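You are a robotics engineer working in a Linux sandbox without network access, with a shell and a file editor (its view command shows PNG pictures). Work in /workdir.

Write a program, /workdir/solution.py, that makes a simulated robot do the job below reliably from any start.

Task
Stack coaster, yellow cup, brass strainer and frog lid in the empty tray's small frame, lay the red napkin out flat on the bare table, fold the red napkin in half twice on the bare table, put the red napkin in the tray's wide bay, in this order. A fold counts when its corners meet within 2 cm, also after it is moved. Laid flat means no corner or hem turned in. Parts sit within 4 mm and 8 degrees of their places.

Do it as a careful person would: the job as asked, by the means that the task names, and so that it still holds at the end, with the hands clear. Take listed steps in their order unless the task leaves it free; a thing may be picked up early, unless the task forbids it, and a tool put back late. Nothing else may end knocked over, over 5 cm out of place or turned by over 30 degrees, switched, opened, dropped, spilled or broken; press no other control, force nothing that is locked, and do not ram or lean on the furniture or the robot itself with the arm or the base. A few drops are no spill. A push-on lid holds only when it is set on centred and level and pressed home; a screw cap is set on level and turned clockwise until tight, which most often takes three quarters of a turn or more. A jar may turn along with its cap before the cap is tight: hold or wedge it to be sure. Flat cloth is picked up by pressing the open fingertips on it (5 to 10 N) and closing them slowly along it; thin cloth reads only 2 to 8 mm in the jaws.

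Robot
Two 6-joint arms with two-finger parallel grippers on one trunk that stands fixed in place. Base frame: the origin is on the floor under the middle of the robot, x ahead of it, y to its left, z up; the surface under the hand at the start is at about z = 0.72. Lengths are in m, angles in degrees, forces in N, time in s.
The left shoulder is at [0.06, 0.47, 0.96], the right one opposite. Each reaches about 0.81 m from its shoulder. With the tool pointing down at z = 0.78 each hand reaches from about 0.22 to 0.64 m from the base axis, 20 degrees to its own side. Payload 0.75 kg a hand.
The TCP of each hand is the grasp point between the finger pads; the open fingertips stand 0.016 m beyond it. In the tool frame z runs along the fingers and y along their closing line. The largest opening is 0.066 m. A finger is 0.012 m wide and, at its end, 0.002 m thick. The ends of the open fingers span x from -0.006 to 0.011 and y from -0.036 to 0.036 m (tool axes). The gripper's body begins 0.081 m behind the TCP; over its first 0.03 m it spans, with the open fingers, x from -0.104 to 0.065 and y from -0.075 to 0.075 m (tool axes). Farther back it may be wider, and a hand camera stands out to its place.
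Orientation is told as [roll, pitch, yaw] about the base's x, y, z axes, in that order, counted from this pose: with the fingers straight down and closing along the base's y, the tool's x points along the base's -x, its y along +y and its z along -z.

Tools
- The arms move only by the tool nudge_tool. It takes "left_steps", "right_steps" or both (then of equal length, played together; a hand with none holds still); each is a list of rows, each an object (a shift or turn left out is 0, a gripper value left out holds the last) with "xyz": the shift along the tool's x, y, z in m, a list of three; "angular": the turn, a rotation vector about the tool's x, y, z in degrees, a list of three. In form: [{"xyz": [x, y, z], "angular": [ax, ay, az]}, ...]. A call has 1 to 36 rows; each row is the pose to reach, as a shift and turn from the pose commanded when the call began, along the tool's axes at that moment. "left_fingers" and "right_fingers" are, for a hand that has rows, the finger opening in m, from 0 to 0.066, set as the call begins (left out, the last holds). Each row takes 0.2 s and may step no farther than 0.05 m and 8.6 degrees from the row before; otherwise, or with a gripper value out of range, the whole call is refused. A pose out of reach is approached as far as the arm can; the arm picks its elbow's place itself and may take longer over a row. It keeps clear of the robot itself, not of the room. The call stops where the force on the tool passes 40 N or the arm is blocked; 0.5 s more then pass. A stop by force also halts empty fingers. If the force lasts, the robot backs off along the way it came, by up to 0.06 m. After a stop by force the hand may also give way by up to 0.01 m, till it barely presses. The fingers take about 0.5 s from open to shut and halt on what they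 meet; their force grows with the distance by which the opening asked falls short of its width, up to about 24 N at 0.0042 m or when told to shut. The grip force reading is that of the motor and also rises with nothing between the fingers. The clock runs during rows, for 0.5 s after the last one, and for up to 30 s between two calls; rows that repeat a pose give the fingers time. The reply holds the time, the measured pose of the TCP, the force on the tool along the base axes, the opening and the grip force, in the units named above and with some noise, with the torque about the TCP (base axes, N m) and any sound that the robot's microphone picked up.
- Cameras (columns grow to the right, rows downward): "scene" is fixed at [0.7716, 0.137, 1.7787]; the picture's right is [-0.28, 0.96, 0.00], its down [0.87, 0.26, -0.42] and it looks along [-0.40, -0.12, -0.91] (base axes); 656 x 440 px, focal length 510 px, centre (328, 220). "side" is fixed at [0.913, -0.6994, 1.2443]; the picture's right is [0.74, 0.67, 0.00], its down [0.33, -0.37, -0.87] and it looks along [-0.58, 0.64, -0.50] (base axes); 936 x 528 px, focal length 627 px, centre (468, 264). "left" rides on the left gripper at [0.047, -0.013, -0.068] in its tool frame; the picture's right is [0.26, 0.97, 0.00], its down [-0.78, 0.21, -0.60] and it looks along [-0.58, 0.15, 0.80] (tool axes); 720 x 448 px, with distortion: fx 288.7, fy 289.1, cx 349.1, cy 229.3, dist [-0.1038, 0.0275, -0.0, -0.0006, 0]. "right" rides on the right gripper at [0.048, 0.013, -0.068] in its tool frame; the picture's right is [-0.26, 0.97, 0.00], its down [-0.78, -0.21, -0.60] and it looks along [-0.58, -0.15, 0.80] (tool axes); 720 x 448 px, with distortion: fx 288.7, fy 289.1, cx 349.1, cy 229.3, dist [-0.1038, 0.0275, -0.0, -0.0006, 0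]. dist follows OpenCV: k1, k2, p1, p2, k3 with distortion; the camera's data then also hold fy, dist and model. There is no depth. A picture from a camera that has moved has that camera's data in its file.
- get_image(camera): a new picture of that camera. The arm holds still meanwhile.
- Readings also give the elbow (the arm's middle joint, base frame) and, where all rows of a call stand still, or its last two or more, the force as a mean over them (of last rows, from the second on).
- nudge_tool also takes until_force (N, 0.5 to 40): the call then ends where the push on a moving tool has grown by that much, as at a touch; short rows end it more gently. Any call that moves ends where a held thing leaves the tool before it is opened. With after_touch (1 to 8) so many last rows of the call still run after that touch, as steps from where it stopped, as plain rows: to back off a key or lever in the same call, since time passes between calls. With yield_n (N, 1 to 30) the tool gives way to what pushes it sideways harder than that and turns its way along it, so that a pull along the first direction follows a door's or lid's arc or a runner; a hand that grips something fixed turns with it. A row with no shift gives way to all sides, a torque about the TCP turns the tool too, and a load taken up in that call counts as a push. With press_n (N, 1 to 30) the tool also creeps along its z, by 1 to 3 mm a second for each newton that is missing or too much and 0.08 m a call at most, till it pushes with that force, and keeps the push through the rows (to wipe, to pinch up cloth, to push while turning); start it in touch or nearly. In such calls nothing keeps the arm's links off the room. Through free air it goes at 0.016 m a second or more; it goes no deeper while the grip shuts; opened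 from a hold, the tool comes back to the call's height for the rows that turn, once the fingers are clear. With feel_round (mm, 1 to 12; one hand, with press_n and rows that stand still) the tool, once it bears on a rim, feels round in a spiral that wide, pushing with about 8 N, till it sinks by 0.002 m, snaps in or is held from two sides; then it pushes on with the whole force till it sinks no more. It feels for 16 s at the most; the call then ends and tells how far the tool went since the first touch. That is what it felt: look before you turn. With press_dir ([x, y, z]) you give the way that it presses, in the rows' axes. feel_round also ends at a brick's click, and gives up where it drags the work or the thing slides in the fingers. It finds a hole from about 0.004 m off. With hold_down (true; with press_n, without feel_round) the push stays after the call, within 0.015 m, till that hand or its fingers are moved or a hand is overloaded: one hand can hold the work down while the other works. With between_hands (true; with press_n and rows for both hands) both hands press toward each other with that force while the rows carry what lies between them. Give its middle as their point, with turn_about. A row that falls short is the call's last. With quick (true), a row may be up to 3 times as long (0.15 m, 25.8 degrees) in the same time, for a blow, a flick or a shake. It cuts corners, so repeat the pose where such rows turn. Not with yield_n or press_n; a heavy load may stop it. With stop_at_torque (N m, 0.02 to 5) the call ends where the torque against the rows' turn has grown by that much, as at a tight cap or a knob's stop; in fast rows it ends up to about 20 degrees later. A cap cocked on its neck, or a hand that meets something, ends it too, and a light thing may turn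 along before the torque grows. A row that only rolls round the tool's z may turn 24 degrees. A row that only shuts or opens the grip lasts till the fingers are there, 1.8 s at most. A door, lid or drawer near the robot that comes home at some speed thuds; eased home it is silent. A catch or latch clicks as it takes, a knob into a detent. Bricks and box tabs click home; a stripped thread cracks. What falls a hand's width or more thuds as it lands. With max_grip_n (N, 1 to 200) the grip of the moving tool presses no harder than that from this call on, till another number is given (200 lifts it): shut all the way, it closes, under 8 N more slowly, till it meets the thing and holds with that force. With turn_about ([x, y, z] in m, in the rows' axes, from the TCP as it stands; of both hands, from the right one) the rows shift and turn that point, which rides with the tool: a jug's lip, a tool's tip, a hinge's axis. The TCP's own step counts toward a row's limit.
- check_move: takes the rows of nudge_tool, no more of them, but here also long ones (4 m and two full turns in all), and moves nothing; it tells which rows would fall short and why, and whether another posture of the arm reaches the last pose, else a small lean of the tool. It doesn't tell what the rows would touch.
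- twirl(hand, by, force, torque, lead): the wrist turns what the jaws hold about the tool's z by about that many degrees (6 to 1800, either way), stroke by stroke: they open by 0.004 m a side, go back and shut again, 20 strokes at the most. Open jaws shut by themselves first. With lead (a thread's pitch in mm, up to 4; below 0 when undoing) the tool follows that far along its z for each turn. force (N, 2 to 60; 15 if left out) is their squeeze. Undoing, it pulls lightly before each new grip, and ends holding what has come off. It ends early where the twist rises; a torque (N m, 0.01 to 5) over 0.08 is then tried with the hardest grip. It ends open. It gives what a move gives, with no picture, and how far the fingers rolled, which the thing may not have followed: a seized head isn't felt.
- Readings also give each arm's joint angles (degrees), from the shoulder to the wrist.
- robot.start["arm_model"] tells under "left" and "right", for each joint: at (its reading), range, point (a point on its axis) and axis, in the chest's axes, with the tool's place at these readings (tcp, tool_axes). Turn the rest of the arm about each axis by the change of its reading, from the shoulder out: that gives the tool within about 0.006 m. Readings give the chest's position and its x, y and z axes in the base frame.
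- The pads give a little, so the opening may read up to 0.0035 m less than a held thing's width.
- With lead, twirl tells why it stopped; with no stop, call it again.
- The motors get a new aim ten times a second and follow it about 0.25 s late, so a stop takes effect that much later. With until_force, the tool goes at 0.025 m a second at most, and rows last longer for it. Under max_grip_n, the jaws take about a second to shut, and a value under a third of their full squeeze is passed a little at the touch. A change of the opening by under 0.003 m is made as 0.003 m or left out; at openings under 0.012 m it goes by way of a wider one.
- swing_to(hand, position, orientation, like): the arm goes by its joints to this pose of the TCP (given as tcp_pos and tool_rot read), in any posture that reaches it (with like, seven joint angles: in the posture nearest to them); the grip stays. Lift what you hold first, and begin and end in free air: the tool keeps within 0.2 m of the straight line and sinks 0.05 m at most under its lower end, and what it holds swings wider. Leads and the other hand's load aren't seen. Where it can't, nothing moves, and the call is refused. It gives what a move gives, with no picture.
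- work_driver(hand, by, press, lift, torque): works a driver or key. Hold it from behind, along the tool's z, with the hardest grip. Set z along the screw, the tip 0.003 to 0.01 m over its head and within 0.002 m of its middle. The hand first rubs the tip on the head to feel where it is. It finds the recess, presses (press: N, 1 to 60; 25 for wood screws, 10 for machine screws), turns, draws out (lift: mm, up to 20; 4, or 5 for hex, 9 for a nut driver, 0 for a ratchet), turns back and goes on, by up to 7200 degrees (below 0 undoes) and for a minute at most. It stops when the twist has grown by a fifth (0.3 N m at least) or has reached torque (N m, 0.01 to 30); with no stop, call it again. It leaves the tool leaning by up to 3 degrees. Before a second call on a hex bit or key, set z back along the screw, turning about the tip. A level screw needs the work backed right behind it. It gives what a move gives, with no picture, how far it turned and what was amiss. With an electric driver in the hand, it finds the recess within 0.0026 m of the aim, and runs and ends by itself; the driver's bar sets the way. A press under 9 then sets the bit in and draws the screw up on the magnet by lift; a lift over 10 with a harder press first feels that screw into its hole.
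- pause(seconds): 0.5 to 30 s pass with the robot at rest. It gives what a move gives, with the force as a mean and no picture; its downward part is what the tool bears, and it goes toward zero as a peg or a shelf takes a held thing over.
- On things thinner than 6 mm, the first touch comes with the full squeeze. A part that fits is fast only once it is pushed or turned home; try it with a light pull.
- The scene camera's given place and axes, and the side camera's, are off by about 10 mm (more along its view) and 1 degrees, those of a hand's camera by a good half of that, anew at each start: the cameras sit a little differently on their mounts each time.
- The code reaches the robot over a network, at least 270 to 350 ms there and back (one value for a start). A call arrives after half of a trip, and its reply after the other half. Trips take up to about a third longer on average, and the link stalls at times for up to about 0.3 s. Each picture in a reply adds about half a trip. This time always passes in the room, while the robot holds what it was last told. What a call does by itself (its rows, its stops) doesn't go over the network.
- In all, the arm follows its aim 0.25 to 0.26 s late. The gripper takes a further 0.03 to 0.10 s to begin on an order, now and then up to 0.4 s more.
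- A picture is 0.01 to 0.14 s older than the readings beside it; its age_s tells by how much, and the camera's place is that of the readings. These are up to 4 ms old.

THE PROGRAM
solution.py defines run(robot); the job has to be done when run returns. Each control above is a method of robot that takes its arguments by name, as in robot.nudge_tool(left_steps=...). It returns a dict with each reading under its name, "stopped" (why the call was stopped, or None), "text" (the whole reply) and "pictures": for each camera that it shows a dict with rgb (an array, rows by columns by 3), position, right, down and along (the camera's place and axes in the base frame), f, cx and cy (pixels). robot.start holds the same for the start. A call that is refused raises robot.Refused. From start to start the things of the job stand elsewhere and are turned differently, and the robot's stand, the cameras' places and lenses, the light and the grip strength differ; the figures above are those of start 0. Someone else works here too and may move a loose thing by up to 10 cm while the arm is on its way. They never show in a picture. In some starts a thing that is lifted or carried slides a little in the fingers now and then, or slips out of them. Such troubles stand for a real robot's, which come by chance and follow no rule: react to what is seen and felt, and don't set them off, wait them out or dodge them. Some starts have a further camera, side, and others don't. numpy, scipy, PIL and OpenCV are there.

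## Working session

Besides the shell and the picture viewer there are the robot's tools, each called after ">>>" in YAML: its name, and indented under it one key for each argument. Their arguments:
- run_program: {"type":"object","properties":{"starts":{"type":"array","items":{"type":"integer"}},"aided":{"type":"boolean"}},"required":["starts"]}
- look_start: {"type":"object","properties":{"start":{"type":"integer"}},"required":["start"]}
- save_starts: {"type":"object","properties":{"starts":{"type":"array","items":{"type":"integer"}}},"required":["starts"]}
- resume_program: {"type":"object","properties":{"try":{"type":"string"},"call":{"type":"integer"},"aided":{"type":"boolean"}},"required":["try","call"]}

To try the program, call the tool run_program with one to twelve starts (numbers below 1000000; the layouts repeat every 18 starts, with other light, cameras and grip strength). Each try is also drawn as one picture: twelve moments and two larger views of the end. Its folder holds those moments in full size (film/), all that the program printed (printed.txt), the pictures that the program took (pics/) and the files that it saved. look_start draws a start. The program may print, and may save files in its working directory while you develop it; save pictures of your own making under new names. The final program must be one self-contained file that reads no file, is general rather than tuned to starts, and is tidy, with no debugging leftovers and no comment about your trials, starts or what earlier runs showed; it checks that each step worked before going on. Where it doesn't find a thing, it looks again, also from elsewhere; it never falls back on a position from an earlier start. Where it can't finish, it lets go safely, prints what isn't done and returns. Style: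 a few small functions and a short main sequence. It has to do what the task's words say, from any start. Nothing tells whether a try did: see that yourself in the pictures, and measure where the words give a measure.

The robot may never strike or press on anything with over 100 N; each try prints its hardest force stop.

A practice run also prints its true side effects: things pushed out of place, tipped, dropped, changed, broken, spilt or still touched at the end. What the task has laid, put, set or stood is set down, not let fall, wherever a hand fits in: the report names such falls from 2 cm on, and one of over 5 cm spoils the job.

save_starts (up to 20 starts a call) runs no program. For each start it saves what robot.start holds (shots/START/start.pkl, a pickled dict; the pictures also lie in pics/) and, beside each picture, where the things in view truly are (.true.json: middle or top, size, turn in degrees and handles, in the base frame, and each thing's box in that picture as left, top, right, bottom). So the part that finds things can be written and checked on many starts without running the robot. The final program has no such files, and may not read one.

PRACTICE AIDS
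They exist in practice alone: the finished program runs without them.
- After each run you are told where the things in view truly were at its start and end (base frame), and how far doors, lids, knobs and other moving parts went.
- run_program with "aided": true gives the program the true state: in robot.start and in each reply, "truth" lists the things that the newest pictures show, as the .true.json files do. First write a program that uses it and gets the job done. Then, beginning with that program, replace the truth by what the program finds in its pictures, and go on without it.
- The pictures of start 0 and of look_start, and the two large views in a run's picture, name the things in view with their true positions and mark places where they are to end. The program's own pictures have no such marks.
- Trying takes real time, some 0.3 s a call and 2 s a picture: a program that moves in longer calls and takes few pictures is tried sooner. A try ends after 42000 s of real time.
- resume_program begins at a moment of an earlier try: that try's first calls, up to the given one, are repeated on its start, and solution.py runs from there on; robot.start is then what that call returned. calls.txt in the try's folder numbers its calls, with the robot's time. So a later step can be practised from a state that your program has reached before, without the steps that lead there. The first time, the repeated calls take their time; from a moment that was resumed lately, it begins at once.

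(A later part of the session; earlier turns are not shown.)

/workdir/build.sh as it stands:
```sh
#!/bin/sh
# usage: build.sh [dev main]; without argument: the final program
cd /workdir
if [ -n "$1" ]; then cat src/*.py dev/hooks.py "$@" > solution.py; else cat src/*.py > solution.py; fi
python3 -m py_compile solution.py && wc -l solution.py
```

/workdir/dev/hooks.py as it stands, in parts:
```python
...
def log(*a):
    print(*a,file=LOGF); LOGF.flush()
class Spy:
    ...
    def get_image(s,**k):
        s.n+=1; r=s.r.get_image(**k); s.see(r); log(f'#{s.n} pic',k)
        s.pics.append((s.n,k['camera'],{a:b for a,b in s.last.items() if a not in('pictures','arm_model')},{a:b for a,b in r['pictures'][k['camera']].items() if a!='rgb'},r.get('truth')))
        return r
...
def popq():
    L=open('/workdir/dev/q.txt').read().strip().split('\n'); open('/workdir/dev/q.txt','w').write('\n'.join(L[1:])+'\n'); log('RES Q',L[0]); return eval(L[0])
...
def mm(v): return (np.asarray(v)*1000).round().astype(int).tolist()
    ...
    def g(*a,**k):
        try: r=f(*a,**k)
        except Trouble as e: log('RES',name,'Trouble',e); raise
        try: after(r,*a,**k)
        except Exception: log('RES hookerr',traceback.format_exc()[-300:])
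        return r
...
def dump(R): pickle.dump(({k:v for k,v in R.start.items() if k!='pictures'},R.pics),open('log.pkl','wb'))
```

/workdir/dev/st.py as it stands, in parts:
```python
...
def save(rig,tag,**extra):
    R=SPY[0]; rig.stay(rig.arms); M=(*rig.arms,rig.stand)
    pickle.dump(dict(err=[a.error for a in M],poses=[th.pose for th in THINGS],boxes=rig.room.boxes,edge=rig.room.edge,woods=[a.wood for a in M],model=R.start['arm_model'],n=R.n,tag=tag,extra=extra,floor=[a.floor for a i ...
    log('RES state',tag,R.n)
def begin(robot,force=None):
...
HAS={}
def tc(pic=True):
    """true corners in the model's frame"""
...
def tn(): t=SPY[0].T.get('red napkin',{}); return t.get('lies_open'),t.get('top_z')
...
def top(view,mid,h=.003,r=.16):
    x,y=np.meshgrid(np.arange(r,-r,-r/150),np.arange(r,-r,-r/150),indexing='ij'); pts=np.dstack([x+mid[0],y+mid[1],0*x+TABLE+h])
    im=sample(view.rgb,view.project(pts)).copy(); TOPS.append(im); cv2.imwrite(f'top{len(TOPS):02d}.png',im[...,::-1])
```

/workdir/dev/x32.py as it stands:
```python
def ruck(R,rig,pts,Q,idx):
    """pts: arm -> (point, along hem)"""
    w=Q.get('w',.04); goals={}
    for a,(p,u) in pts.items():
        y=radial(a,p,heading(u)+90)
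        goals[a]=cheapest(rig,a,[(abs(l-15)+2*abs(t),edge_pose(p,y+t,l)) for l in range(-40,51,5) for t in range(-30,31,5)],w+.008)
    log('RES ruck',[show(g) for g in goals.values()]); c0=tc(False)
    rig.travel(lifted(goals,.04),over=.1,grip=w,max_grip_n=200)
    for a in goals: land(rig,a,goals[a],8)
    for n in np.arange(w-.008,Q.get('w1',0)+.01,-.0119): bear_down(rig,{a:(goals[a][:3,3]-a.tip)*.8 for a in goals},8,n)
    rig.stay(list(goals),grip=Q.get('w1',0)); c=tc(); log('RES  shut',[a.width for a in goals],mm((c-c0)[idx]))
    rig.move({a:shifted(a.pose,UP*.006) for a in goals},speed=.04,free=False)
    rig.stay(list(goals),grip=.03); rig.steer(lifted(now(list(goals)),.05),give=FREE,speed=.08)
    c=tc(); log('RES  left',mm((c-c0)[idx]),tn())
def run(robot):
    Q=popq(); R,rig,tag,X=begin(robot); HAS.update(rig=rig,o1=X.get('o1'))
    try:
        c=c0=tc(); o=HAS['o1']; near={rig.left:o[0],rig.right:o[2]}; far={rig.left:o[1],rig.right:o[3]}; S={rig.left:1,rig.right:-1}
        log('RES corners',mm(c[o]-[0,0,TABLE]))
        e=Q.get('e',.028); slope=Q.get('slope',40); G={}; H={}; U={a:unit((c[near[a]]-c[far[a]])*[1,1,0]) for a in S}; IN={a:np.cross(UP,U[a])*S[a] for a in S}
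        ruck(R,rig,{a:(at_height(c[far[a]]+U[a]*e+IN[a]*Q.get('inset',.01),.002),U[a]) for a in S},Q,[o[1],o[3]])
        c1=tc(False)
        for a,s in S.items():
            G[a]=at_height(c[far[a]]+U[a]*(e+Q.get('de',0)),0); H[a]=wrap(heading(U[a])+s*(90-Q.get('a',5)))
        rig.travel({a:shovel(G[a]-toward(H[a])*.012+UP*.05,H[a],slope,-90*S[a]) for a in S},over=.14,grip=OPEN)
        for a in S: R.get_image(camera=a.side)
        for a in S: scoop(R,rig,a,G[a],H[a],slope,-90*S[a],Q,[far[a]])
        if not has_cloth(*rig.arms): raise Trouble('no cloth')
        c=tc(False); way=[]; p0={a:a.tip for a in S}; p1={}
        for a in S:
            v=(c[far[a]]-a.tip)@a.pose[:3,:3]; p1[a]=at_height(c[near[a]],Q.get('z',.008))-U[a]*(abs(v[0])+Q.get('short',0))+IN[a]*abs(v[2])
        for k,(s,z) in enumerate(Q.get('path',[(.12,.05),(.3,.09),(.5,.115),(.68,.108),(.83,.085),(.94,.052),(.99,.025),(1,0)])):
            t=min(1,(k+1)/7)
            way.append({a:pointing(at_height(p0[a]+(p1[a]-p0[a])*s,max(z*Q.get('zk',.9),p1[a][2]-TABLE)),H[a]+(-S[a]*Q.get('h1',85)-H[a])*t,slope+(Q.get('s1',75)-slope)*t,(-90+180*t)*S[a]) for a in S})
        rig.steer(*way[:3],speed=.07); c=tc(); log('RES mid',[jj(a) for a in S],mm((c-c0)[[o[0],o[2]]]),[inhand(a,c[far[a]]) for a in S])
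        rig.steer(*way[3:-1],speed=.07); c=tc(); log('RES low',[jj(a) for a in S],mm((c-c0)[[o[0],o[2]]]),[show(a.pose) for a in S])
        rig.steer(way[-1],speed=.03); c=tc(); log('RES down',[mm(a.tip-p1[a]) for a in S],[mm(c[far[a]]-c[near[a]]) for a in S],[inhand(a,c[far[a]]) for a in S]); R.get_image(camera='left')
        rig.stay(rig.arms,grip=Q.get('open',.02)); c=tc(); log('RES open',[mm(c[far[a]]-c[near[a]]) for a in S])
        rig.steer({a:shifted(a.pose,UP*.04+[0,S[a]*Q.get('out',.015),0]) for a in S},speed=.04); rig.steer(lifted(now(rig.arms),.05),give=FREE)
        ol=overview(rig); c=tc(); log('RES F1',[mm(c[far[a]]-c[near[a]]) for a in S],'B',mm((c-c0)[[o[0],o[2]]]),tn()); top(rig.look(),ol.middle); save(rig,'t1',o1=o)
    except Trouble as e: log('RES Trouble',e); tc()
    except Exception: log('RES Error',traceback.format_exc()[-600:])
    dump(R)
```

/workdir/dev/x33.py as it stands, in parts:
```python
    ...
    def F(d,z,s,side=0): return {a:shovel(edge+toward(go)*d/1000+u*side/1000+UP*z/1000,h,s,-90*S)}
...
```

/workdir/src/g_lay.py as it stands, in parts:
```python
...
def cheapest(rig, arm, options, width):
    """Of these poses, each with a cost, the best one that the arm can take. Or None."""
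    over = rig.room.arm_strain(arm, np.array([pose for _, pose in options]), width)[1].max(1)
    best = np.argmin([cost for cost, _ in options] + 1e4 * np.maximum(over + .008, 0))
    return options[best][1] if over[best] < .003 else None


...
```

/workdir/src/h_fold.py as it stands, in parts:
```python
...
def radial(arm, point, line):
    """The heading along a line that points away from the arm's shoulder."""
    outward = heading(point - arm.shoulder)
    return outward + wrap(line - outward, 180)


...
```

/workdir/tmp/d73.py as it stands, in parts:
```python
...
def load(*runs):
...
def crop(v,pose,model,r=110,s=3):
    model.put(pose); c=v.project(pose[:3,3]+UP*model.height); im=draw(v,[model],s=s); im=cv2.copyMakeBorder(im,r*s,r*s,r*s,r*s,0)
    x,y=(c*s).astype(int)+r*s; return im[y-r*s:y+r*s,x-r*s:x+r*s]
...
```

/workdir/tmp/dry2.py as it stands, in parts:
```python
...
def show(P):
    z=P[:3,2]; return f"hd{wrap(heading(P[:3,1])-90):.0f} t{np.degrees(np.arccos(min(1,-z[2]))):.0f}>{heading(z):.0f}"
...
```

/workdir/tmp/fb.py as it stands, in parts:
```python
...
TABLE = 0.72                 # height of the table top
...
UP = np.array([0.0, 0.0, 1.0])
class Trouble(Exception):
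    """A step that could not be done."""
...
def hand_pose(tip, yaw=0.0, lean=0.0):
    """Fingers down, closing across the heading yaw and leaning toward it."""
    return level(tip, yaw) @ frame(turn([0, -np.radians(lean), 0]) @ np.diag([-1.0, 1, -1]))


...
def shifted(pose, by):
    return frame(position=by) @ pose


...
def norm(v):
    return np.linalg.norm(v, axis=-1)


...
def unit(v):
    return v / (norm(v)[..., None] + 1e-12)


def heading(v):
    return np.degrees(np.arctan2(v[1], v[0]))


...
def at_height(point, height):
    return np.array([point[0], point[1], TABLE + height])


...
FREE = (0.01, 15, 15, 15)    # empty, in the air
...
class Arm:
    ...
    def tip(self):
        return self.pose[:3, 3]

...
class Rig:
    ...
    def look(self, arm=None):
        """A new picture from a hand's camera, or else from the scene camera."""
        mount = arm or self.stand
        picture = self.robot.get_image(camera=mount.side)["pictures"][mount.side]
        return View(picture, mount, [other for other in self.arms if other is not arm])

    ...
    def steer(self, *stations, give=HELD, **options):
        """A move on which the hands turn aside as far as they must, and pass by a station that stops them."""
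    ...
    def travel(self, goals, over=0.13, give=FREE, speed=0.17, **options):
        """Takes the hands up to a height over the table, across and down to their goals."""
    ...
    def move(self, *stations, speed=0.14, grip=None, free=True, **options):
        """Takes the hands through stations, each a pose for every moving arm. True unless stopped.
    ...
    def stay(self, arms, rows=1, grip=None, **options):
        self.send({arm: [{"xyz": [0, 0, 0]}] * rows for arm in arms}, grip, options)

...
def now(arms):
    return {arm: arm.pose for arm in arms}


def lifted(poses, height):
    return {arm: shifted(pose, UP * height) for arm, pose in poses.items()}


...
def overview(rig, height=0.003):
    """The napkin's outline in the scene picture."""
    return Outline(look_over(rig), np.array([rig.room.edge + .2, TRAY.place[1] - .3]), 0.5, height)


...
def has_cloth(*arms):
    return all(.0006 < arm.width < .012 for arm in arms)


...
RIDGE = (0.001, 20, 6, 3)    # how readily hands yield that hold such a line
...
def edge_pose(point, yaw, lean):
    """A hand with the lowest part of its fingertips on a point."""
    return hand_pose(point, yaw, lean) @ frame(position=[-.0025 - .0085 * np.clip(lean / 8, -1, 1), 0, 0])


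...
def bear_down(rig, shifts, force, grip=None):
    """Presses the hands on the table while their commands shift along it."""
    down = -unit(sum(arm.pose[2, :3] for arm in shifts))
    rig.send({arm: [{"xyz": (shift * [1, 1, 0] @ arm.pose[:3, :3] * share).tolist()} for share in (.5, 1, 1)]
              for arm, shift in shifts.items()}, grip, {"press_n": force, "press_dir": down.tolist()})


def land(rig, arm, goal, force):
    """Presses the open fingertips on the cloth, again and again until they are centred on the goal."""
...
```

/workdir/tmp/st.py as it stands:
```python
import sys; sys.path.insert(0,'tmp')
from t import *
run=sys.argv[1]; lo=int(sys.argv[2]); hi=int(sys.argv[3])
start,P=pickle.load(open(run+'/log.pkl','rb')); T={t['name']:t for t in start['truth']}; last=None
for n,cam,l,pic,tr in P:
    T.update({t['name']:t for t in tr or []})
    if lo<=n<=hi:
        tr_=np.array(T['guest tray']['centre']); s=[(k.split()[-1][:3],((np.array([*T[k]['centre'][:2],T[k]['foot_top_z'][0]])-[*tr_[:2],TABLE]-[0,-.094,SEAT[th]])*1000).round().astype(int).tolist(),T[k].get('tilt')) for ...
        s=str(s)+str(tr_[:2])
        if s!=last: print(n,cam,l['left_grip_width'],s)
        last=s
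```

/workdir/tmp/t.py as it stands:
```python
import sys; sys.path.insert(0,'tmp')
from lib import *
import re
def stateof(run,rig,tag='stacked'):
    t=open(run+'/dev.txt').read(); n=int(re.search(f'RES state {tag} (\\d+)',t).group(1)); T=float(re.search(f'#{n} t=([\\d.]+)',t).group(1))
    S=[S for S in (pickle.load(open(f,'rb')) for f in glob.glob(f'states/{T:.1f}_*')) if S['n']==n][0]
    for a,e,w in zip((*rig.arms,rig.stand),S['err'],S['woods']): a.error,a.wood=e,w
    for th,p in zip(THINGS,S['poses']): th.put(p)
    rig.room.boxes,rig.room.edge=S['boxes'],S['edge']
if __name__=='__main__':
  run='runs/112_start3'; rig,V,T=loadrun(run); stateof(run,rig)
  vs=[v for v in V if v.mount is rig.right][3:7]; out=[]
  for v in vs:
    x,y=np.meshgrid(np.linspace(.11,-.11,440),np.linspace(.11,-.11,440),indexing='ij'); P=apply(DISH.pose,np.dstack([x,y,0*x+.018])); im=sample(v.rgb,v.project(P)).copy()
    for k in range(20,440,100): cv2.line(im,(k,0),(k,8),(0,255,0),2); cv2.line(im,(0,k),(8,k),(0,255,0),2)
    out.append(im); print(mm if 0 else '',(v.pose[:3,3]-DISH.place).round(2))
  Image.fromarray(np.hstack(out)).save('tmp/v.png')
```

View /workdir/tmp/v.png

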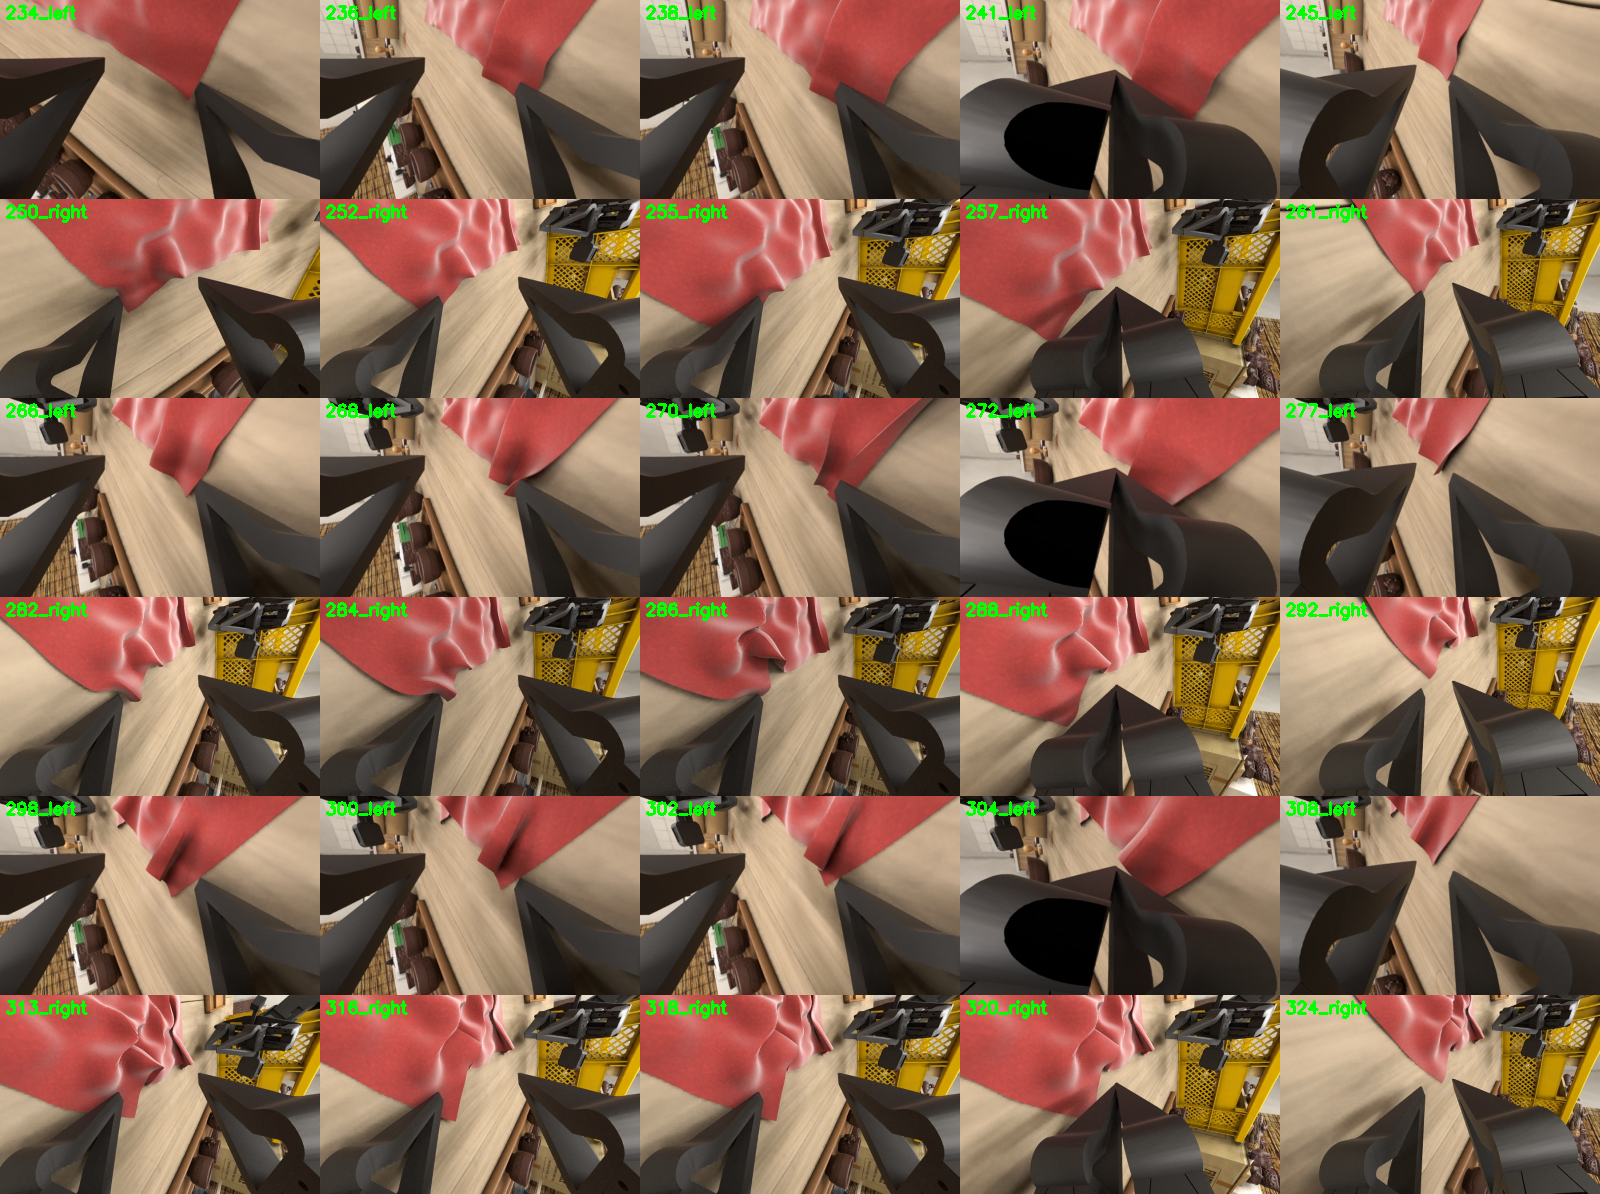

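```bash
cd /workdir; cat tmp/k2.py; cat tmp/dry.py; grep -n "def m2a" -A40 dev/x7.py | cut -c1-260; grep -n "edge" src/d_survey.py
```

```text
import sys; sys.path.insert(0,'tmp')
from k1 import *
def pointing(tip,h,inc,roll):
    """roll 0: motor side on top (camera below)"""
    return hand_pose(tip,h,90-inc)@frame(turn(UP*np.radians(roll)))
r=rig(0); arm=r.left
for r0,r1 in ((-90,90),(90,270)):
  for h1,i1 in ((-90,55),(-70,60),(-45,70),(0,70),(-90,80)):
    print(r0,r1,h1,i1)
    out=[]
    for s in np.linspace(0,1,7):
        p=at_height([.42+.125*np.cos(np.pi*s),.115],.02+.11*np.sin(np.pi*s))
        P=pointing(p,-100+(h1+100)*s,40+(i1-40)*s,r0+(r1-r0)*s); out.append(arm.posture(P[None])[2][0].round().astype(int).tolist())
    print('  ',out)
P=pointing([.5,0,.8],-90,40,-90); print(P[:3,:3]); print(pointing([.5,0,.8],-90,40,0)[:3,:3])
import sys,os; sys.path.insert(0,'tmp')
from lib import *
class Dry(Rig):
    def __init__(s,n):
        Rig.__init__(s,Fake(startof(n))); T=truth(n); s.reset()
        for k,th in NAMES.items():
            th.put(level([*T[k]['centre'][:2],TABLE],wrap(T[k]['yaw']+90,90 if th is DISH else 180)))
        mark(s.room,TRAY,DISH); s.room.edge=TRAY.place[0]-.128; s.room.put('crate',at_height(TRAY.place+[.344,.231,0],.155),[.203,.203,.158])
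    def reset(s): s.j4=s.j6=s.miss=s.worst=0; s.j5=99
    def stat(s):
        r=f"{s.j4:.0f}/{s.j5:.0f}/{s.j6:.0f}"+(f" MISS{s.miss*1000:.0f}" if s.miss>.002 else '')+(f" S{s.worst*1000:.0f}" if s.worst>.003 else ''); s.reset(); return r
    def ease(s,*a,**k):
        e,w=Rig.ease(s,*a,**k); s.worst=max(s.worst,w)
        if w>.003 and not k.get('alone') and os.environ.get('V'):
            for i,g in enumerate(e):
                G={**now(s.arms),**g}; P={x:p[None] for x,p in G.items()}; W={x:x.width for x in G}; t=s.room.strain(P,W)[0]
                if t.max()>.003:
                    nb=len(Room.RADII); names=['span','near','bend','roll','wedge']+['table']*(nb-6)+[f'{b}{j}' for b in s.room.boxes for j in range(nb)]
                    names=[x.side[0]+':'+n for x in G for n in names]+[f'arms{j}' for j in range(nb)]
                    print('   ',i,len(e),[(names[j],round(t[j]*1000)) for j in np.argsort(-t)[:3]],[(p[:3,3].round(3).tolist(),round(heading(p[:3,1])-90),round(np.degrees(np.arccos(-p[2,2]))),round(heading(p[:3,2]))) for p in G.values()])
        return e,w
    def move(s,*st,speed=.14,grip=None,**k):
        for g in fill([now(st[0]),*st],.02,4):
            for a,p in g.items():
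                a.joints,m=a.solve(p,a.joints); d=np.degrees(a.joints); s.miss=max(s.miss,m); s.j4=max(s.j4,abs(d[3])); s.j5=min(s.j5,d[4]); s.j6=max(s.j6,abs(d[5]))
                if grip is not None: a.width=max(grip,.003)
        return True
    def stay(s,arms,rows=1,grip=None,**k):
        for a in arms:
            if grip is not None: a.width=.053 if k.get('max_grip_n')==22 else max(grip,.003)
    def look(s,arm=None): return None
def still_there(*a): return True
def in_hand(*a): pass
if __name__=='__main__':
  import lib; lib.still_there=still_there; lib.in_hand=in_hand
  for n in map(int,sys.argv[1:] or range(18)):
    r=Dry(n); o=[]
    try:
        park(r); tour(r); o.append('tour '+r.stat()); mark(r.room,*PARTS)
        for p in PARTS:
            del r.room.boxes[p.name]; c,*plan=plan_grip(r,p,p.pose,seat(p))
            if c>=NO_WAY: o.append(p.name[:3]+' NOWAY'); p.put(seat(p))
            else: shift(r,p,seat(p),*plan); o.append(f"{p.name[:3]} {plan[0].side[0]}{plan[1]},{plan[2]:.0f},{plan[3]:.0f} "+r.stat())
            mark(r.room,p)
        park(r); r.reset()
        class O: middle=DISH.place
        lib.overview=lambda *a:O; draw_out(r,lay_site(r.room)); o.append('draw '+r.stat()+str(r.right.tip[:2].round(2)))
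    except Trouble as e: o.append(str(e)+r.stat())
    print(n,' | '.join(o))
40:def m2a(R,rig,tilt=35,deep=.009,along=.02,wM=.03,bite=.024,drag=.055,leanD=30,**k):
41-    L,A=rig.arms; c=nap(R); D=c[3]*[1,1,0]; psi=heading(c[0]-c[3]); u=toward(psi); n=toward(psi+90); M=D-n*.135
42-    P=lambda d,z:rolled(A,at_height(M+u*along+n*d,FLOOR['right']+z),psi+90,tilt,wM,1)
43-    G={L:spose(L,D,psi-45,leanD,bite)}
44-    rig.steer(up(now(rig.arms),.06),give=FREE); rig.steer({A:hand_pose(at_height(M-n*.04,.13),psi+90,10)},give=FREE)
45-    rig.steer({L:up(G,.07)[L],A:P(-.02,.06)},grip=wM,give=FREE); M=findM(R,A,D,psi)
46-    rig.steer({A:P(-.012,.02)},{A:P(-.012,.001)},speed=.06,give=FIX); rig.settle({A:P(-.012,.001)},tries=1)
47-    rig.move({A:P(deep,.001)},speed=.04); rig.stay([A],1,0); R.get_image(camera='right'); log('RES pinch',A.width)
48-    dsweep(R,rig,G,.064); c=nap(R,'left'); log('RES tips T,B in hand',loc(c[2]-L.tip,psi),loc(c[3]-L.tip,psi),'tips',loc(L.tip-D,psi),loc(A.tip-D,psi))
49-    S=now(rig.arms); rig.steer(up(S,.025),{a:shifted(g,UP*.09-u*drag) for a,g in S.items()},speed=.08,free=False)
50-    c=nap(R,'side'); log('RES m2a',R.n,'free',c[0],c[1],'held',loc(c[2]-L.tip,psi),loc(c[3]-L.tip,psi),'tips',loc(L.tip-c[0],psi),loc(A.tip-c[0],psi))
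51-def m2b(R,rig,psi=15,zrel=.022,short=.03,latL=-.012,span_=.10,pitch=30,op=.03,yawD=90,wipe=0,arc=((.19,.105,.2),(.135,.108,.5),(.095,.098,.7),(.062,.076,.87),(.04,.048,1)),**k):
52-    L,A=rig.arms; c=nap(R); T=(c[0]+c[1])/2*[1,1,0]; u=toward(psi); n=toward(psi+90)
53-    def P(s,z,f=1):
54-        return {L:hand_pose(at_height(T-u*s+n*latL,z),psi-45+yawD*f,30-(30+pitch)*f),
55-                A:tilted(at_height(T-u*(s+.006)+n*(latL-span_),z+FLOOR['right']),psi+180-180*f,psi+90,35+15*np.sin(np.pi*f))}
56-    rig.steer(*[P(*a) for a in arc[:2]],speed=.08,free=False); nap(R,'side')
57-    rig.steer(*[P(*a) for a in arc[2:]],speed=.08,free=False); c2=nap(R,'side'); log('RES free moved',loc(c2[0]-c[0],psi)); T=(c2[0]+c2[1])/2*[1,1,0]
58-    rig.steer(P(short,zrel),speed=.04,free=False)
59-    c=nap(R,'side'); E=lambda c:[loc(c[i]-at_height(T,0),psi) for i in range(4)]; log('RES held',R.n,E(c),[show(a.pose) for a in rig.arms])
60-    rig.stay([A],1,.03); rig.steer({A:shifted(A.pose,-n*.025+UP*.025)},{A:hand_pose(at_height(T-n*.25-u*.1,.14),psi,0)},speed=.1,give=FREE); c=nap(R,'side'); log('RES M open',E(c))
61-    rig.stay([L],1,op); c=nap(R,'side'); log('RES open',E(c))
62-    rig.steer({L:shifted(L.pose,toward(psi+45)*.025+UP*.01)},speed=.06)
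63-    rig.steer(up(now([L]),.06),speed=.08); c=nap(R,'left','side'); log('RES f2',R.n,E(c),spread4(c)[0])
64-def pat(R,rig,psi=15,inn=.012,**k):
65-    L,A=rig.arms; c=nap(R); T=c[3]*[1,1,0]-toward(psi+45)*inn; G=rig.ease([{L:hand_pose(at_height(T,.012),psi+45,0)}],HELD,0)[0][0]
66-    rig.steer(up(G,.04),grip=0.012); rig.move(G,speed=.05,free=False); rig.press(L,4,4); z=L.tip[2]; rig.steer(up(G,.07)); c=nap(R,'left','side'); log('RES pat',R.n,z,spread4(c))
67-def ca(R,rig,psi=15,bite=.022,leanC=0,**k):
68-    L,A=rig.arms; c=nap(R); T=c.mean(0)*[1,1,0]; d=toward(psi+45); T=T+d*(max((c-T)@d)-.002)
69-    G=rig.ease([{L:hand_pose(at_height(T-d*bite,FLOOR['left']),psi+45,leanC)}],LEVEL,.064)[0][0]; log('RES pose',show(G[L]))
70-    dsweep(R,rig,G,.064); c=nap(R,'left'); log('RES in hand',[loc(p-L.tip,psi+45) for p in c])
71-    g=L.pose; rig.steer({L:shifted(g,UP*.04)},{L:shifted(g,UP*.13-d*.03)},{L:shifted(g,UP*.22-d*.07)},free=False); c=nap(R,'side'); log('RES hang',R.n,spread4(c)[0],L.width)
72-def cb(R,rig,zrel=.015,op=.04,**k):
73-    L,A=rig.arms; B=np.array([.385,.364,0]); d=toward(-45); P=lambda s,z,le=15:{L:hand_pose(at_height(B+d*(s-.095),z+.006),-45,le)}
74-    rig.steer({L:shifted(L.pose,UP*.09)},P(.06,.31),P(-.03,.22,0),free=False); nap(R,'side')
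75-    rig.steer(P(-.02,.17,0),P(.02,.145),P(.08,.115),P(.135,.055,25),speed=.1,free=False); nap(R,'side'); rig.steer(P(.165,zrel,25),speed=.05,free=False); c=nap(R,'side'); log('RES held',spread4(c),show(L.pose))
76-    rig.stay([L],1,op); rig.steer(up(now([L]),.06),speed=.08); rig.steer(P(0,.15,0)); c=nap(R,'left','side'); log('RES bay',R.n,spread4(c),mm(c.mean(0)-B),R.T['red napkin'])
77-def run(robot):
78-    R,rig=devrig(robot); q=popq()
79-    for s in q['do'].split(): globals()[s](R,rig,**q)
25:def find_edge(view):
40:    """Tells the room where the table's edge, the tray, the dish and the crate are."""
41:    room.edge = find_edge(view)
130:        edges = [thing.edges(view, reach) for view in views for thing in THINGS if view.shows(thing.place, 0.55)]
131:        adjust(tips + [term for term, _ in edges], unknowns, max(reach / 4, 0.6), rounds=2)
132:    return np.mean([share for _, share in edges])
```

```bash
cd /workdir; cat > dev/x34.py <<'E'
def pleat_goals(rig,pts,w,lean=10):
    goals={}
    for a,(p,u) in pts.items():
        y=radial(a,p,heading(u)+90)
        goals[a]=cheapest(rig,a,[(abs(l-lean)+2*abs(t),edge_pose(p,y+t,l)) for l in range(-40,51,5) for t in range(-30,31,5)],w+.008)
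    log('RES goals',[show(g) for g in goals.values()]); return goals
def pleat(rig,goals,w,force=8):
    rig.travel(lifted(goals,.04),over=.1,grip=w,max_grip_n=200)
    for a in goals: land(rig,a,goals[a],force)
    for n in np.arange(w-.008,.01,-.0119): bear_down(rig,{a:(goals[a][:3,3]-a.tip)*.8 for a in goals},force,n)
    rig.stay(list(goals),grip=0)
def f1(R,rig,Q):
    c=tc(); o=HAS['o1']; L,Rr=rig.arms; near={L:o[0],Rr:o[2]}; far={L:o[1],Rr:o[3]}; S={L:1,Rr:-1}; N=[o[0],o[2]]; F=[o[1],o[3]]
    U={a:unit((c[near[a]]-c[far[a]])*[1,1,0]) for a in S}; IN={a:np.cross(UP,U[a])*S[a] for a in S}; pts={}
    for a,k in zip(S,Q.get('rd',(0,45))):
        u,v={0:(U[a],IN[a]),90:(IN[a],U[a]),45:(unit(U[a]+IN[a]),0*UP)}[k]
        pts[a]=(at_height(c[far[a]]+u*(Q.get('er',.028) if k!=45 else Q.get('ed',.034))+v*.01,.002),u)
    w=Q.get('wr',.04); pleat(rig,pleat_goals(rig,pts,w),w); c1=tc(); log('RES ridge',[a.width for a in S],mm((c1-c)[F]))
    rig.move(lifted(now(S),.006),speed=.04,free=False); rig.stay(rig.arms,grip=.03); rig.steer(lifted(now(S),.05),give=FREE,speed=.08)
    c1=tc(); log('RES  left',mm((c1-c)[F])); c=c1
    w,e=Q.get('w',.036),Q.get('e',.025); goals=pleat_goals(rig,{a:(at_height(c[near[a]]-U[a]*e+IN[a]*.012,.002),U[a]) for a in S},w)
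    pleat(rig,goals,w); c1=tc(); log('RES held',[a.width for a in S],mm((c1-c)[N]),[mm(c1[near[a]]-a.tip) for a in S],mm([norm(L.tip-Rr.tip),norm(c[N[0]]-c[N[1]])]))
    if not has_cloth(*rig.arms): raise Trouble('no cloth')
    half=norm(L.tip-Rr.tip)/2+Q.get('pull',.004); xh=Q.get('xh',.33); yc=Q.get('yc',.03)
    H=lambda s,z,y=yc:{a:hand_pose(at_height([xh+s,y+S[a]*half],z),-90*S[a],10) for a in S}
    y0=(L.tip+Rr.tip)[1]/2; s0=L.tip[0]-xh
    rig.steer(lifted(now(S),.03),give=RIDGE,speed=.08)
    rig.steer(H(s0+.03,.12,y0),H(s0+.02,.2),H(-.08,.27),give=RIDGE,speed=.12); c=tc(); log('RES hang',mm(c[F]-at_height([xh,yc],0)),[mm(c[near[a]]-a.tip) for a in S])
    rig.steer(*[H(*p) for p in Q.get('p2',[(-.075,.225),(-.03,.205),(.05,.17),(.13,.12),(.2,.07)])],give=RIDGE,speed=.09); c=tc(); log('RES far',mm(c[F]-at_height([xh,yc],0)))
    rig.steer(*[H(*p) for p in Q.get('p3',[(.17,.06),(.125,.07)])],give=RIDGE,speed=.07); cB=c=tc(); R.get_image(camera='scene'); R.get_image(camera='left'); R.get_image(camera='right'); log('RES back',mm(c[F]-at_height([xh,yc],0)),[mm(c[near[a]]-a.tip) for a in S])
    v=unit((c[F[0]]-c[F[1]])*[1,1,0]); u=np.cross(v,UP); mid=at_height(c[F].mean(0),0); s1=Q.get('s1',.04)
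    G=lambda s,z:{a:hand_pose(mid+u*s+v*S[a]*half+UP*z,heading(u)-90*S[a],10) for a in S}
    rig.steer(G(s1+.04,.06),G(s1+.012,.04),give=RIDGE,speed=.06); rig.steer(G(s1,Q.get('z1',.02)),give=RIDGE,speed=.03)
    c=tc(); E=lambda c:[mm(c[near[a]]-c[far[a]]) for a in S]; log('RES down',E(c),'B moved',mm((c-cB)[F]),[mm(a.tip-g[:3,3]) for a,g in G(s1,Q.get('z1',.02)).items()]); R.get_image(camera='left')
    rig.stay(rig.arms,grip=Q.get('open',.05)); c=tc(); log('RES open',E(c))
    rig.steer(lifted(now(S),.07),give=FREE,speed=.06); R.get_image(camera='left'); R.get_image(camera='right'); ol=overview(rig); c=tc(); log('RES F1',E(c),'Bz',mm(c[F,2]-TABLE),'B moved',mm((c-cB)[F]),tn()); top(rig.look(),ol.middle); save(rig,'c1',o1=o)
def run(robot):
    Q=popq(); R,rig,tag,X=begin(robot); HAS.update(rig=rig,o1=X.get('o1'))
    try:
        for f in Q.get('do','f1').split(): globals()[f](R,rig,Q)
    except Trouble as e: log('RES Trouble',e); tc()
    except Exception: log('RES Error',traceback.format_exc()[-600:])
    dump(R)
E
./build.sh dev/st.py dev/pt.py dev/x34.py; echo "dict()" > dev/q.txt
```

```text
1932 solution.py
```

>>> resume_program:
  try: "runs/167_start77"
  call: 193
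  aided: true

```text
start 77: the program ran to its end; ended at 461 s after 71 calls; force stops 0; side effects: none; picture: runs/179_start77/film.png
truly, at the start (base frame, m): wooden coaster middle [0.535, 0.364, 0.728], turned 6.0 degrees; yellow guest cup middle [0.655, 0.22, 0.745], turned 102.0 degrees; brass strainer middle [0.438, 0.171, 0.736], turned 28.0 degrees; frog lid middle [0.332, 0.219, 0.737], turned -62.0 degrees; red napkin middle [0.416, -0.261, 0.738], its own corners [[0.35, -0.178, 0.749], [0.328, -0.314, 0.748], [0.483, -0.345, 0.725], [0.498, -0.195, 0.73]], 31% lying open; bare table top [0.493, 0.14, 0.72], turned -90.0 degrees; tray's wide bay top [0.385, 0.464, 0.726], turned -90.0 degrees; guest tray middle [0.385, 0.42, 0.728], turned -90.0 degrees; bamboo dish middle [0.419, -0.262, 0.731], turned -97.0 degrees; spare wooden slat middle [0.692, 0.485, 0.886], turned -90.0 degrees; white tea cup middle [0.702, 0.558, 0.872], turned 145.0 degrees; purple-banded tea cup middle [0.665, 0.635, 0.876], turned 171.0 degrees; white-rimmed tasting cup middle [0.795, 0.253, 0.754], turned -160.0 degrees
truly, at the end (base frame, m): wooden coaster middle [0.385, 0.326, 0.734], turned 90.0 degrees; yellow guest cup middle [0.386, 0.325, 0.765], turned 50.0 degrees; brass strainer middle [0.385, 0.324, 0.784], turned 41.0 degrees; frog lid middle [0.385, 0.323, 0.811], turned -25.0 degrees; red napkin middle [0.391, 0.019, 0.726], its own corners [[0.315, 0.163, 0.721], [0.359, 0.157, 0.722], [0.36, -0.117, 0.732], [0.321, -0.105, 0.723]], 50% lying open; bare table top [0.493, 0.14, 0.72], turned -90.0 degrees; tray's wide bay top [0.385, 0.464, 0.726], turned -90.0 degrees; bamboo dish middle [0.419, -0.262, 0.731], turned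 -97.0 degrees; guest tray middle [0.385, 0.42, 0.728], turned -90.0 degrees
```

```bash
cd /workdir; grep ^RES runs/179_start77/dev.txt; cat > tmp/cs.py <<'E'
import sys,glob
from PIL import Image,ImageDraw
# cs.py RUN N [cols] [box]: the last N side (cropped) and hand pictures
r=sorted(glob.glob(f'runs/{sys.argv[1]}_*'))[0]; n=int(sys.argv[2]); cols=int(sys.argv[3]) if len(sys.argv)>3 else 4
pat=sys.argv[4].split('|') if len(sys.argv)>4 else ['side','left','right']
box=eval(sys.argv[5]) if len(sys.argv)>5 else (370,190,690,410)
fs=[f for f in sorted(glob.glob(r+'/pics/*.png')) if any(p in f.split('/')[-1] for p in pat)][-n:]
w=1500//cols; h=w*11//16; W=Image.new('RGB',(w*cols,h*((len(fs)+cols-1)//cols)))
for i,f in enumerate(fs):
    m=Image.open(f); m=m.crop(box) if 'side' in f else m.crop((200,60,520,280)) if 'scene' in f else m
    m=m.resize((w,h),Image.LANCZOS); ImageDraw.Draw(m).text((3,3),f.split('/')[-1][:-4],fill=(0,255,0)); W.paste(m,(i%cols*w,i//cols*h))
W.save('tmp/v.png')
E
python3 tmp/cs.py 179 12 4
```

```text
RES Q dict()
RES goals ['hd-85 t10>-85', 'hd49 t20>49']
RES ridge [0.002, 0.0018] [[-22, 2, -5], [-8, 16, -2]]
RES  left [[0, 1, -4], [-1, 6, -1]]
RES goals ['hd-85 t10>-85', 'hd-266 t10>94']
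RES held [0.0068, 0.0065] [[11, 0, -3], [26, 7, 3]] [[-15, 19, -2], [2, -19, 1]] [233, 278]
RES hang [[-80, 139, 31], [-80, -129, 34]] [[-5, 6, -18], [-1, -25, 6]]
RES far [[-9, 140, 1], [-9, -130, 1]]
RES back [[-9, 140, 1], [-9, -130, 2]] [[-5, 6, -19], [-1, -23, 7]]
RES down [[44, -7, 1], [42, -8, 30]] B moved [[-5, -2, 0], [0, 0, 0]] [[2, -1, 2], [2, 0, 5]]
RES open [[44, -6, 1], [39, -12, 9]]
RES F1 [[44, -6, 1], [39, -12, 9]] Bz [1, 3] B moved [[-6, -2, 0], [0, 0, 1]] (0.5, 0.749)
RES state c1 264
```

View /workdir/tmp/v.png

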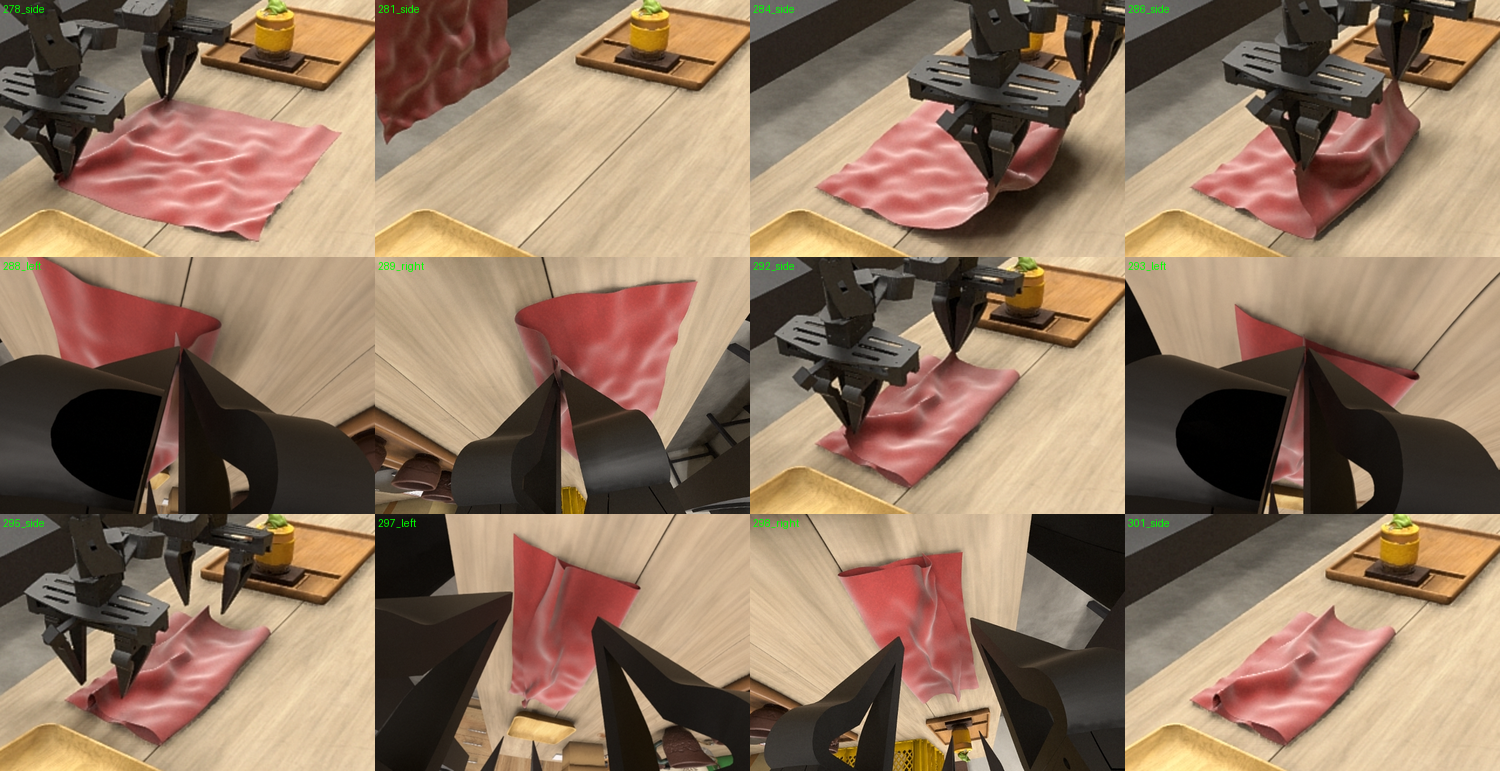

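```bash
cd /workdir
python3 - <<'E'
s=open('dev/x32.py').read()
s=s.replace("""    rig.move({a:shifted(a.pose,UP*.006) for a in goals},speed=.04,free=False)
    rig.stay(list(goals),grip=.03); rig.steer""","""    rig.stay(list(goals),grip=Q.get('wo',.015)); rig.steer""")
s=s.replace("G[a]=at_height(c[far[a]]+U[a]*(e+Q.get('de',0)),0);","G[a]=at_height(c[far[a]]+U[a]*(e+Q.get('de',.0025)),0);")
s=s.replace("        for a in S: R.get_image(camera=a.side)\n","        tc()\n        for a in S: R.get_image(camera=a.side)\n")
open('dev/x32.py','w').write(s)
E
./build.sh dev/st.py dev/pt.py dev/x32.py; echo "dict(zc=.001,e=.032,w=.046,wo=.018,slope=36,ds=(.008,.02))" > dev/q.txt
```

```text
1932 solution.py
```

>>> resume_program:
  try: "runs/167_start77"
  call: 193
  aided: true

```text
start 77: the program ran to its end; ended at 425 s after 48 calls; force stops 0; side effects: guest napkin is still touched; picture: runs/180_start77/film.png
truly, at the start (base frame, m): wooden coaster middle [0.535, 0.364, 0.728], turned 6.0 degrees; yellow guest cup middle [0.655, 0.22, 0.745], turned 102.0 degrees; brass strainer middle [0.438, 0.171, 0.736], turned 28.0 degrees; frog lid middle [0.332, 0.219, 0.737], turned -62.0 degrees; red napkin middle [0.416, -0.261, 0.738], its own corners [[0.35, -0.178, 0.749], [0.328, -0.314, 0.748], [0.483, -0.345, 0.725], [0.498, -0.195, 0.73]], 31% lying open; bare table top [0.493, 0.14, 0.72], turned -90.0 degrees; tray's wide bay top [0.385, 0.464, 0.726], turned -90.0 degrees; guest tray middle [0.385, 0.42, 0.728], turned -90.0 degrees; bamboo dish middle [0.419, -0.262, 0.731], turned -97.0 degrees; spare wooden slat middle [0.692, 0.485, 0.886], turned -90.0 degrees; white tea cup middle [0.702, 0.558, 0.872], turned 145.0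 degrees; purple-banded tea cup middle [0.665, 0.635, 0.876], turned 171.0 degrees; white-rimmed tasting cup middle [0.795, 0.253, 0.754], turned -160.0 degrees
truly, at the end (base frame, m): wooden coaster middle [0.385, 0.326, 0.734], turned 90.0 degrees; yellow guest cup middle [0.386, 0.325, 0.765], turned 50.0 degrees; brass strainer middle [0.385, 0.324, 0.784], turned 41.0 degrees; frog lid middle [0.385, 0.323, 0.811], turned -25.0 degrees; red napkin middle [0.414, 0.026, 0.725], its own corners [[0.516, 0.149, 0.768], [0.28, 0.159, 0.723], [0.294, -0.119, 0.723], [0.518, -0.04, 0.751]], 84% lying open; bare table top [0.493, 0.14, 0.72], turned -90.0 degrees; tray's wide bay top [0.385, 0.464, 0.726], turned -90.0 degrees; bamboo dish middle [0.417, -0.262, 0.731], turned -96.0 degrees; guest tray middle [0.385, 0.42, 0.728], turned -90.0 degrees; moss-glazed tasting cup middle [0.799, 0.069, 0.754], turned 150.0 degrees; white-rimmed tasting cup middle [0.795, 0.253, 0.754], turned -160.0 degrees; wooden tea tray middle [0.815, 0.115, 0.73], turned -91.0 degrees; black tasting cup middle [0.824, -0.03, 0.756], turned 125.0 degrees; tea serving jug middle [0.813, -0.169, 0.764], turned -130.0 degrees; pitted tasting cup middle [0.827, 0.157, 0.756], turned 175.0 degrees; gift box middle [0.62, -0.43, 0.768], turned -85.0 degrees
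```

```bash
cd /workdir; grep ^RES runs/180_start77/dev.txt; python3 tmp/cs.py 180 12 4 'side|left|right' "(430,210,720,410)"
```

```text
RES Q dict(zc=.001,e=.032,w=.046,wo=.018,slope=36,ds=(.008,.02))
RES corners [[267, 160, 4], [534, 182, 5], [281, -110, 6], [544, -91, 3]]
RES ruck ['hd-85 t15>-85', 'hd-266 t20>94']
RES  shut [0.0043, 0.0049] [[-32, -7, 8], [-20, 0, -1]]
RES  left [[-8, 0, 3], [-8, 2, 6]] (0.9, 0.74)
RES scoop l [-13.0, -0.1, 1.5] ([-0.6, 7.2, 1.7], [[0, 0, 0]]) ([13.0, 4.6, 1.7], [[-2, -4, 1]])
RES   w 0.0016 tip [40, 0, 28] moved [[-10, -28, 41]] in [[-16, -8, -25]] [79, 52, -36]
RES scoop r [-12.1, -1.1, 0.3] ([6.6, -2.5, -0.2], [[-2, 5, 1]]) ([11.9, -6.4, -0.3], [[-1, 5, 0]])
RES   w 0.0 tip [42, -1, 27] moved [[-18, 54, 22]] in [[-16, 11, 9]] [67, 54, -24]
RES Trouble no cloth
```

View /workdir/tmp/v.png

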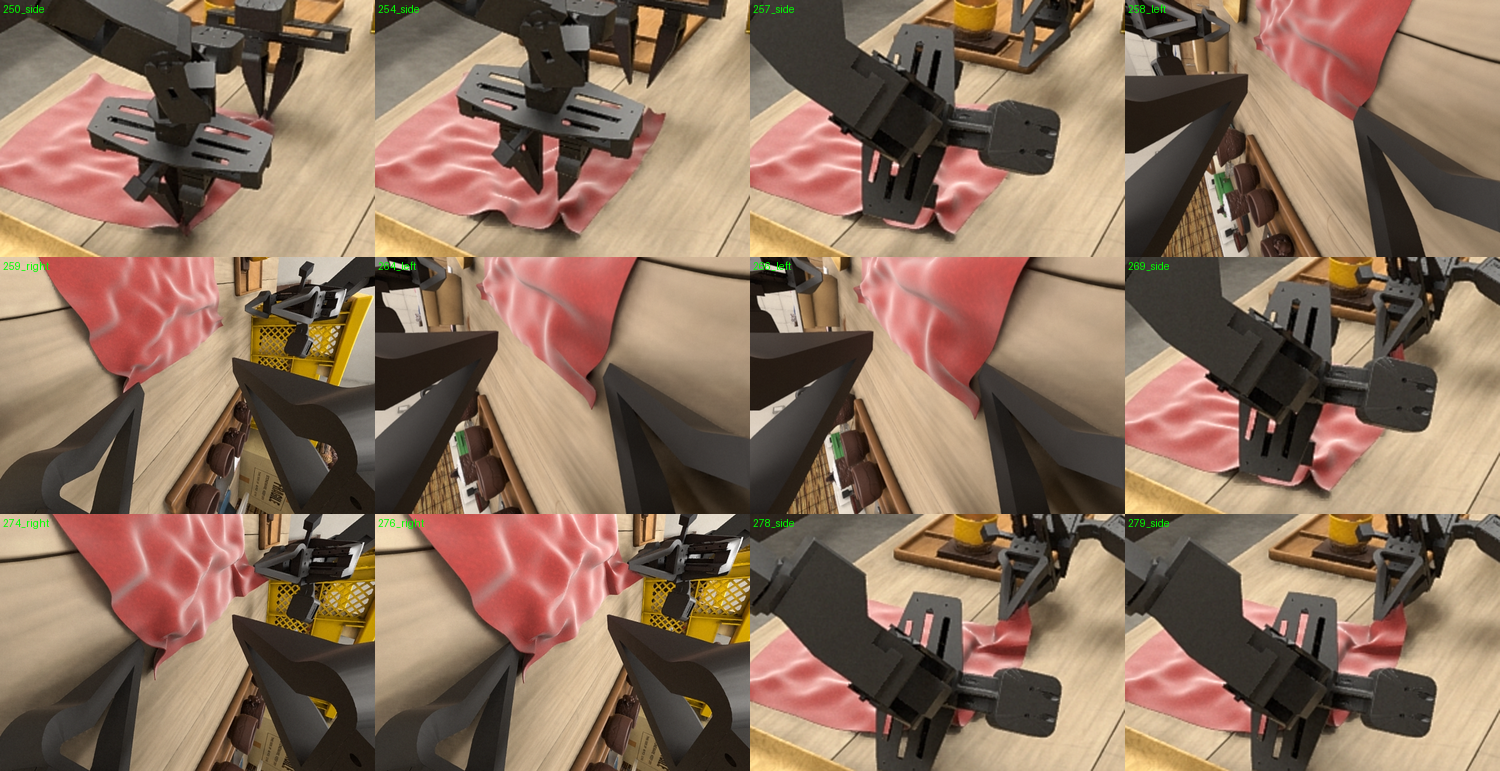

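```bash
cd /workdir
python3 - <<'E'
import pickle,glob,re,numpy as np
for r in sorted(glob.glob('runs/16[07]_*')):
    t=open(r+'/dev.txt').read(); ms=re.findall(r'RES laid (\[.*?\]).*?RES F1 (\w+) (.*?)\n.*?RES state t1 (\d+)',t,re.S)
    try: st,P=pickle.load(open(r+'/log.pkl','rb'))
    except Exception as e: continue
    for o,ok,e,n in ms[:1]:
        o=eval(o); p=[p for p in P if p[0]<=int(n) and p[4] and any(x['name']=='red napkin' for x in p[4])][-1]
        c=np.array([x for x in p[4] if x['name']=='red napkin'][0]['own_corners'])
        print(r[5:],ok,'B z',((c[o[:2],2]-.72)*1000).round(),'T z',((c[[o[3],o[2]],2]-.72)*1000).round(),e)
E
```

```text
Traceback (most recent call last):
  File "<stdin>", line 9, in <module>
IndexError: index 260 is out of bounds for axis 0 with size 4
```

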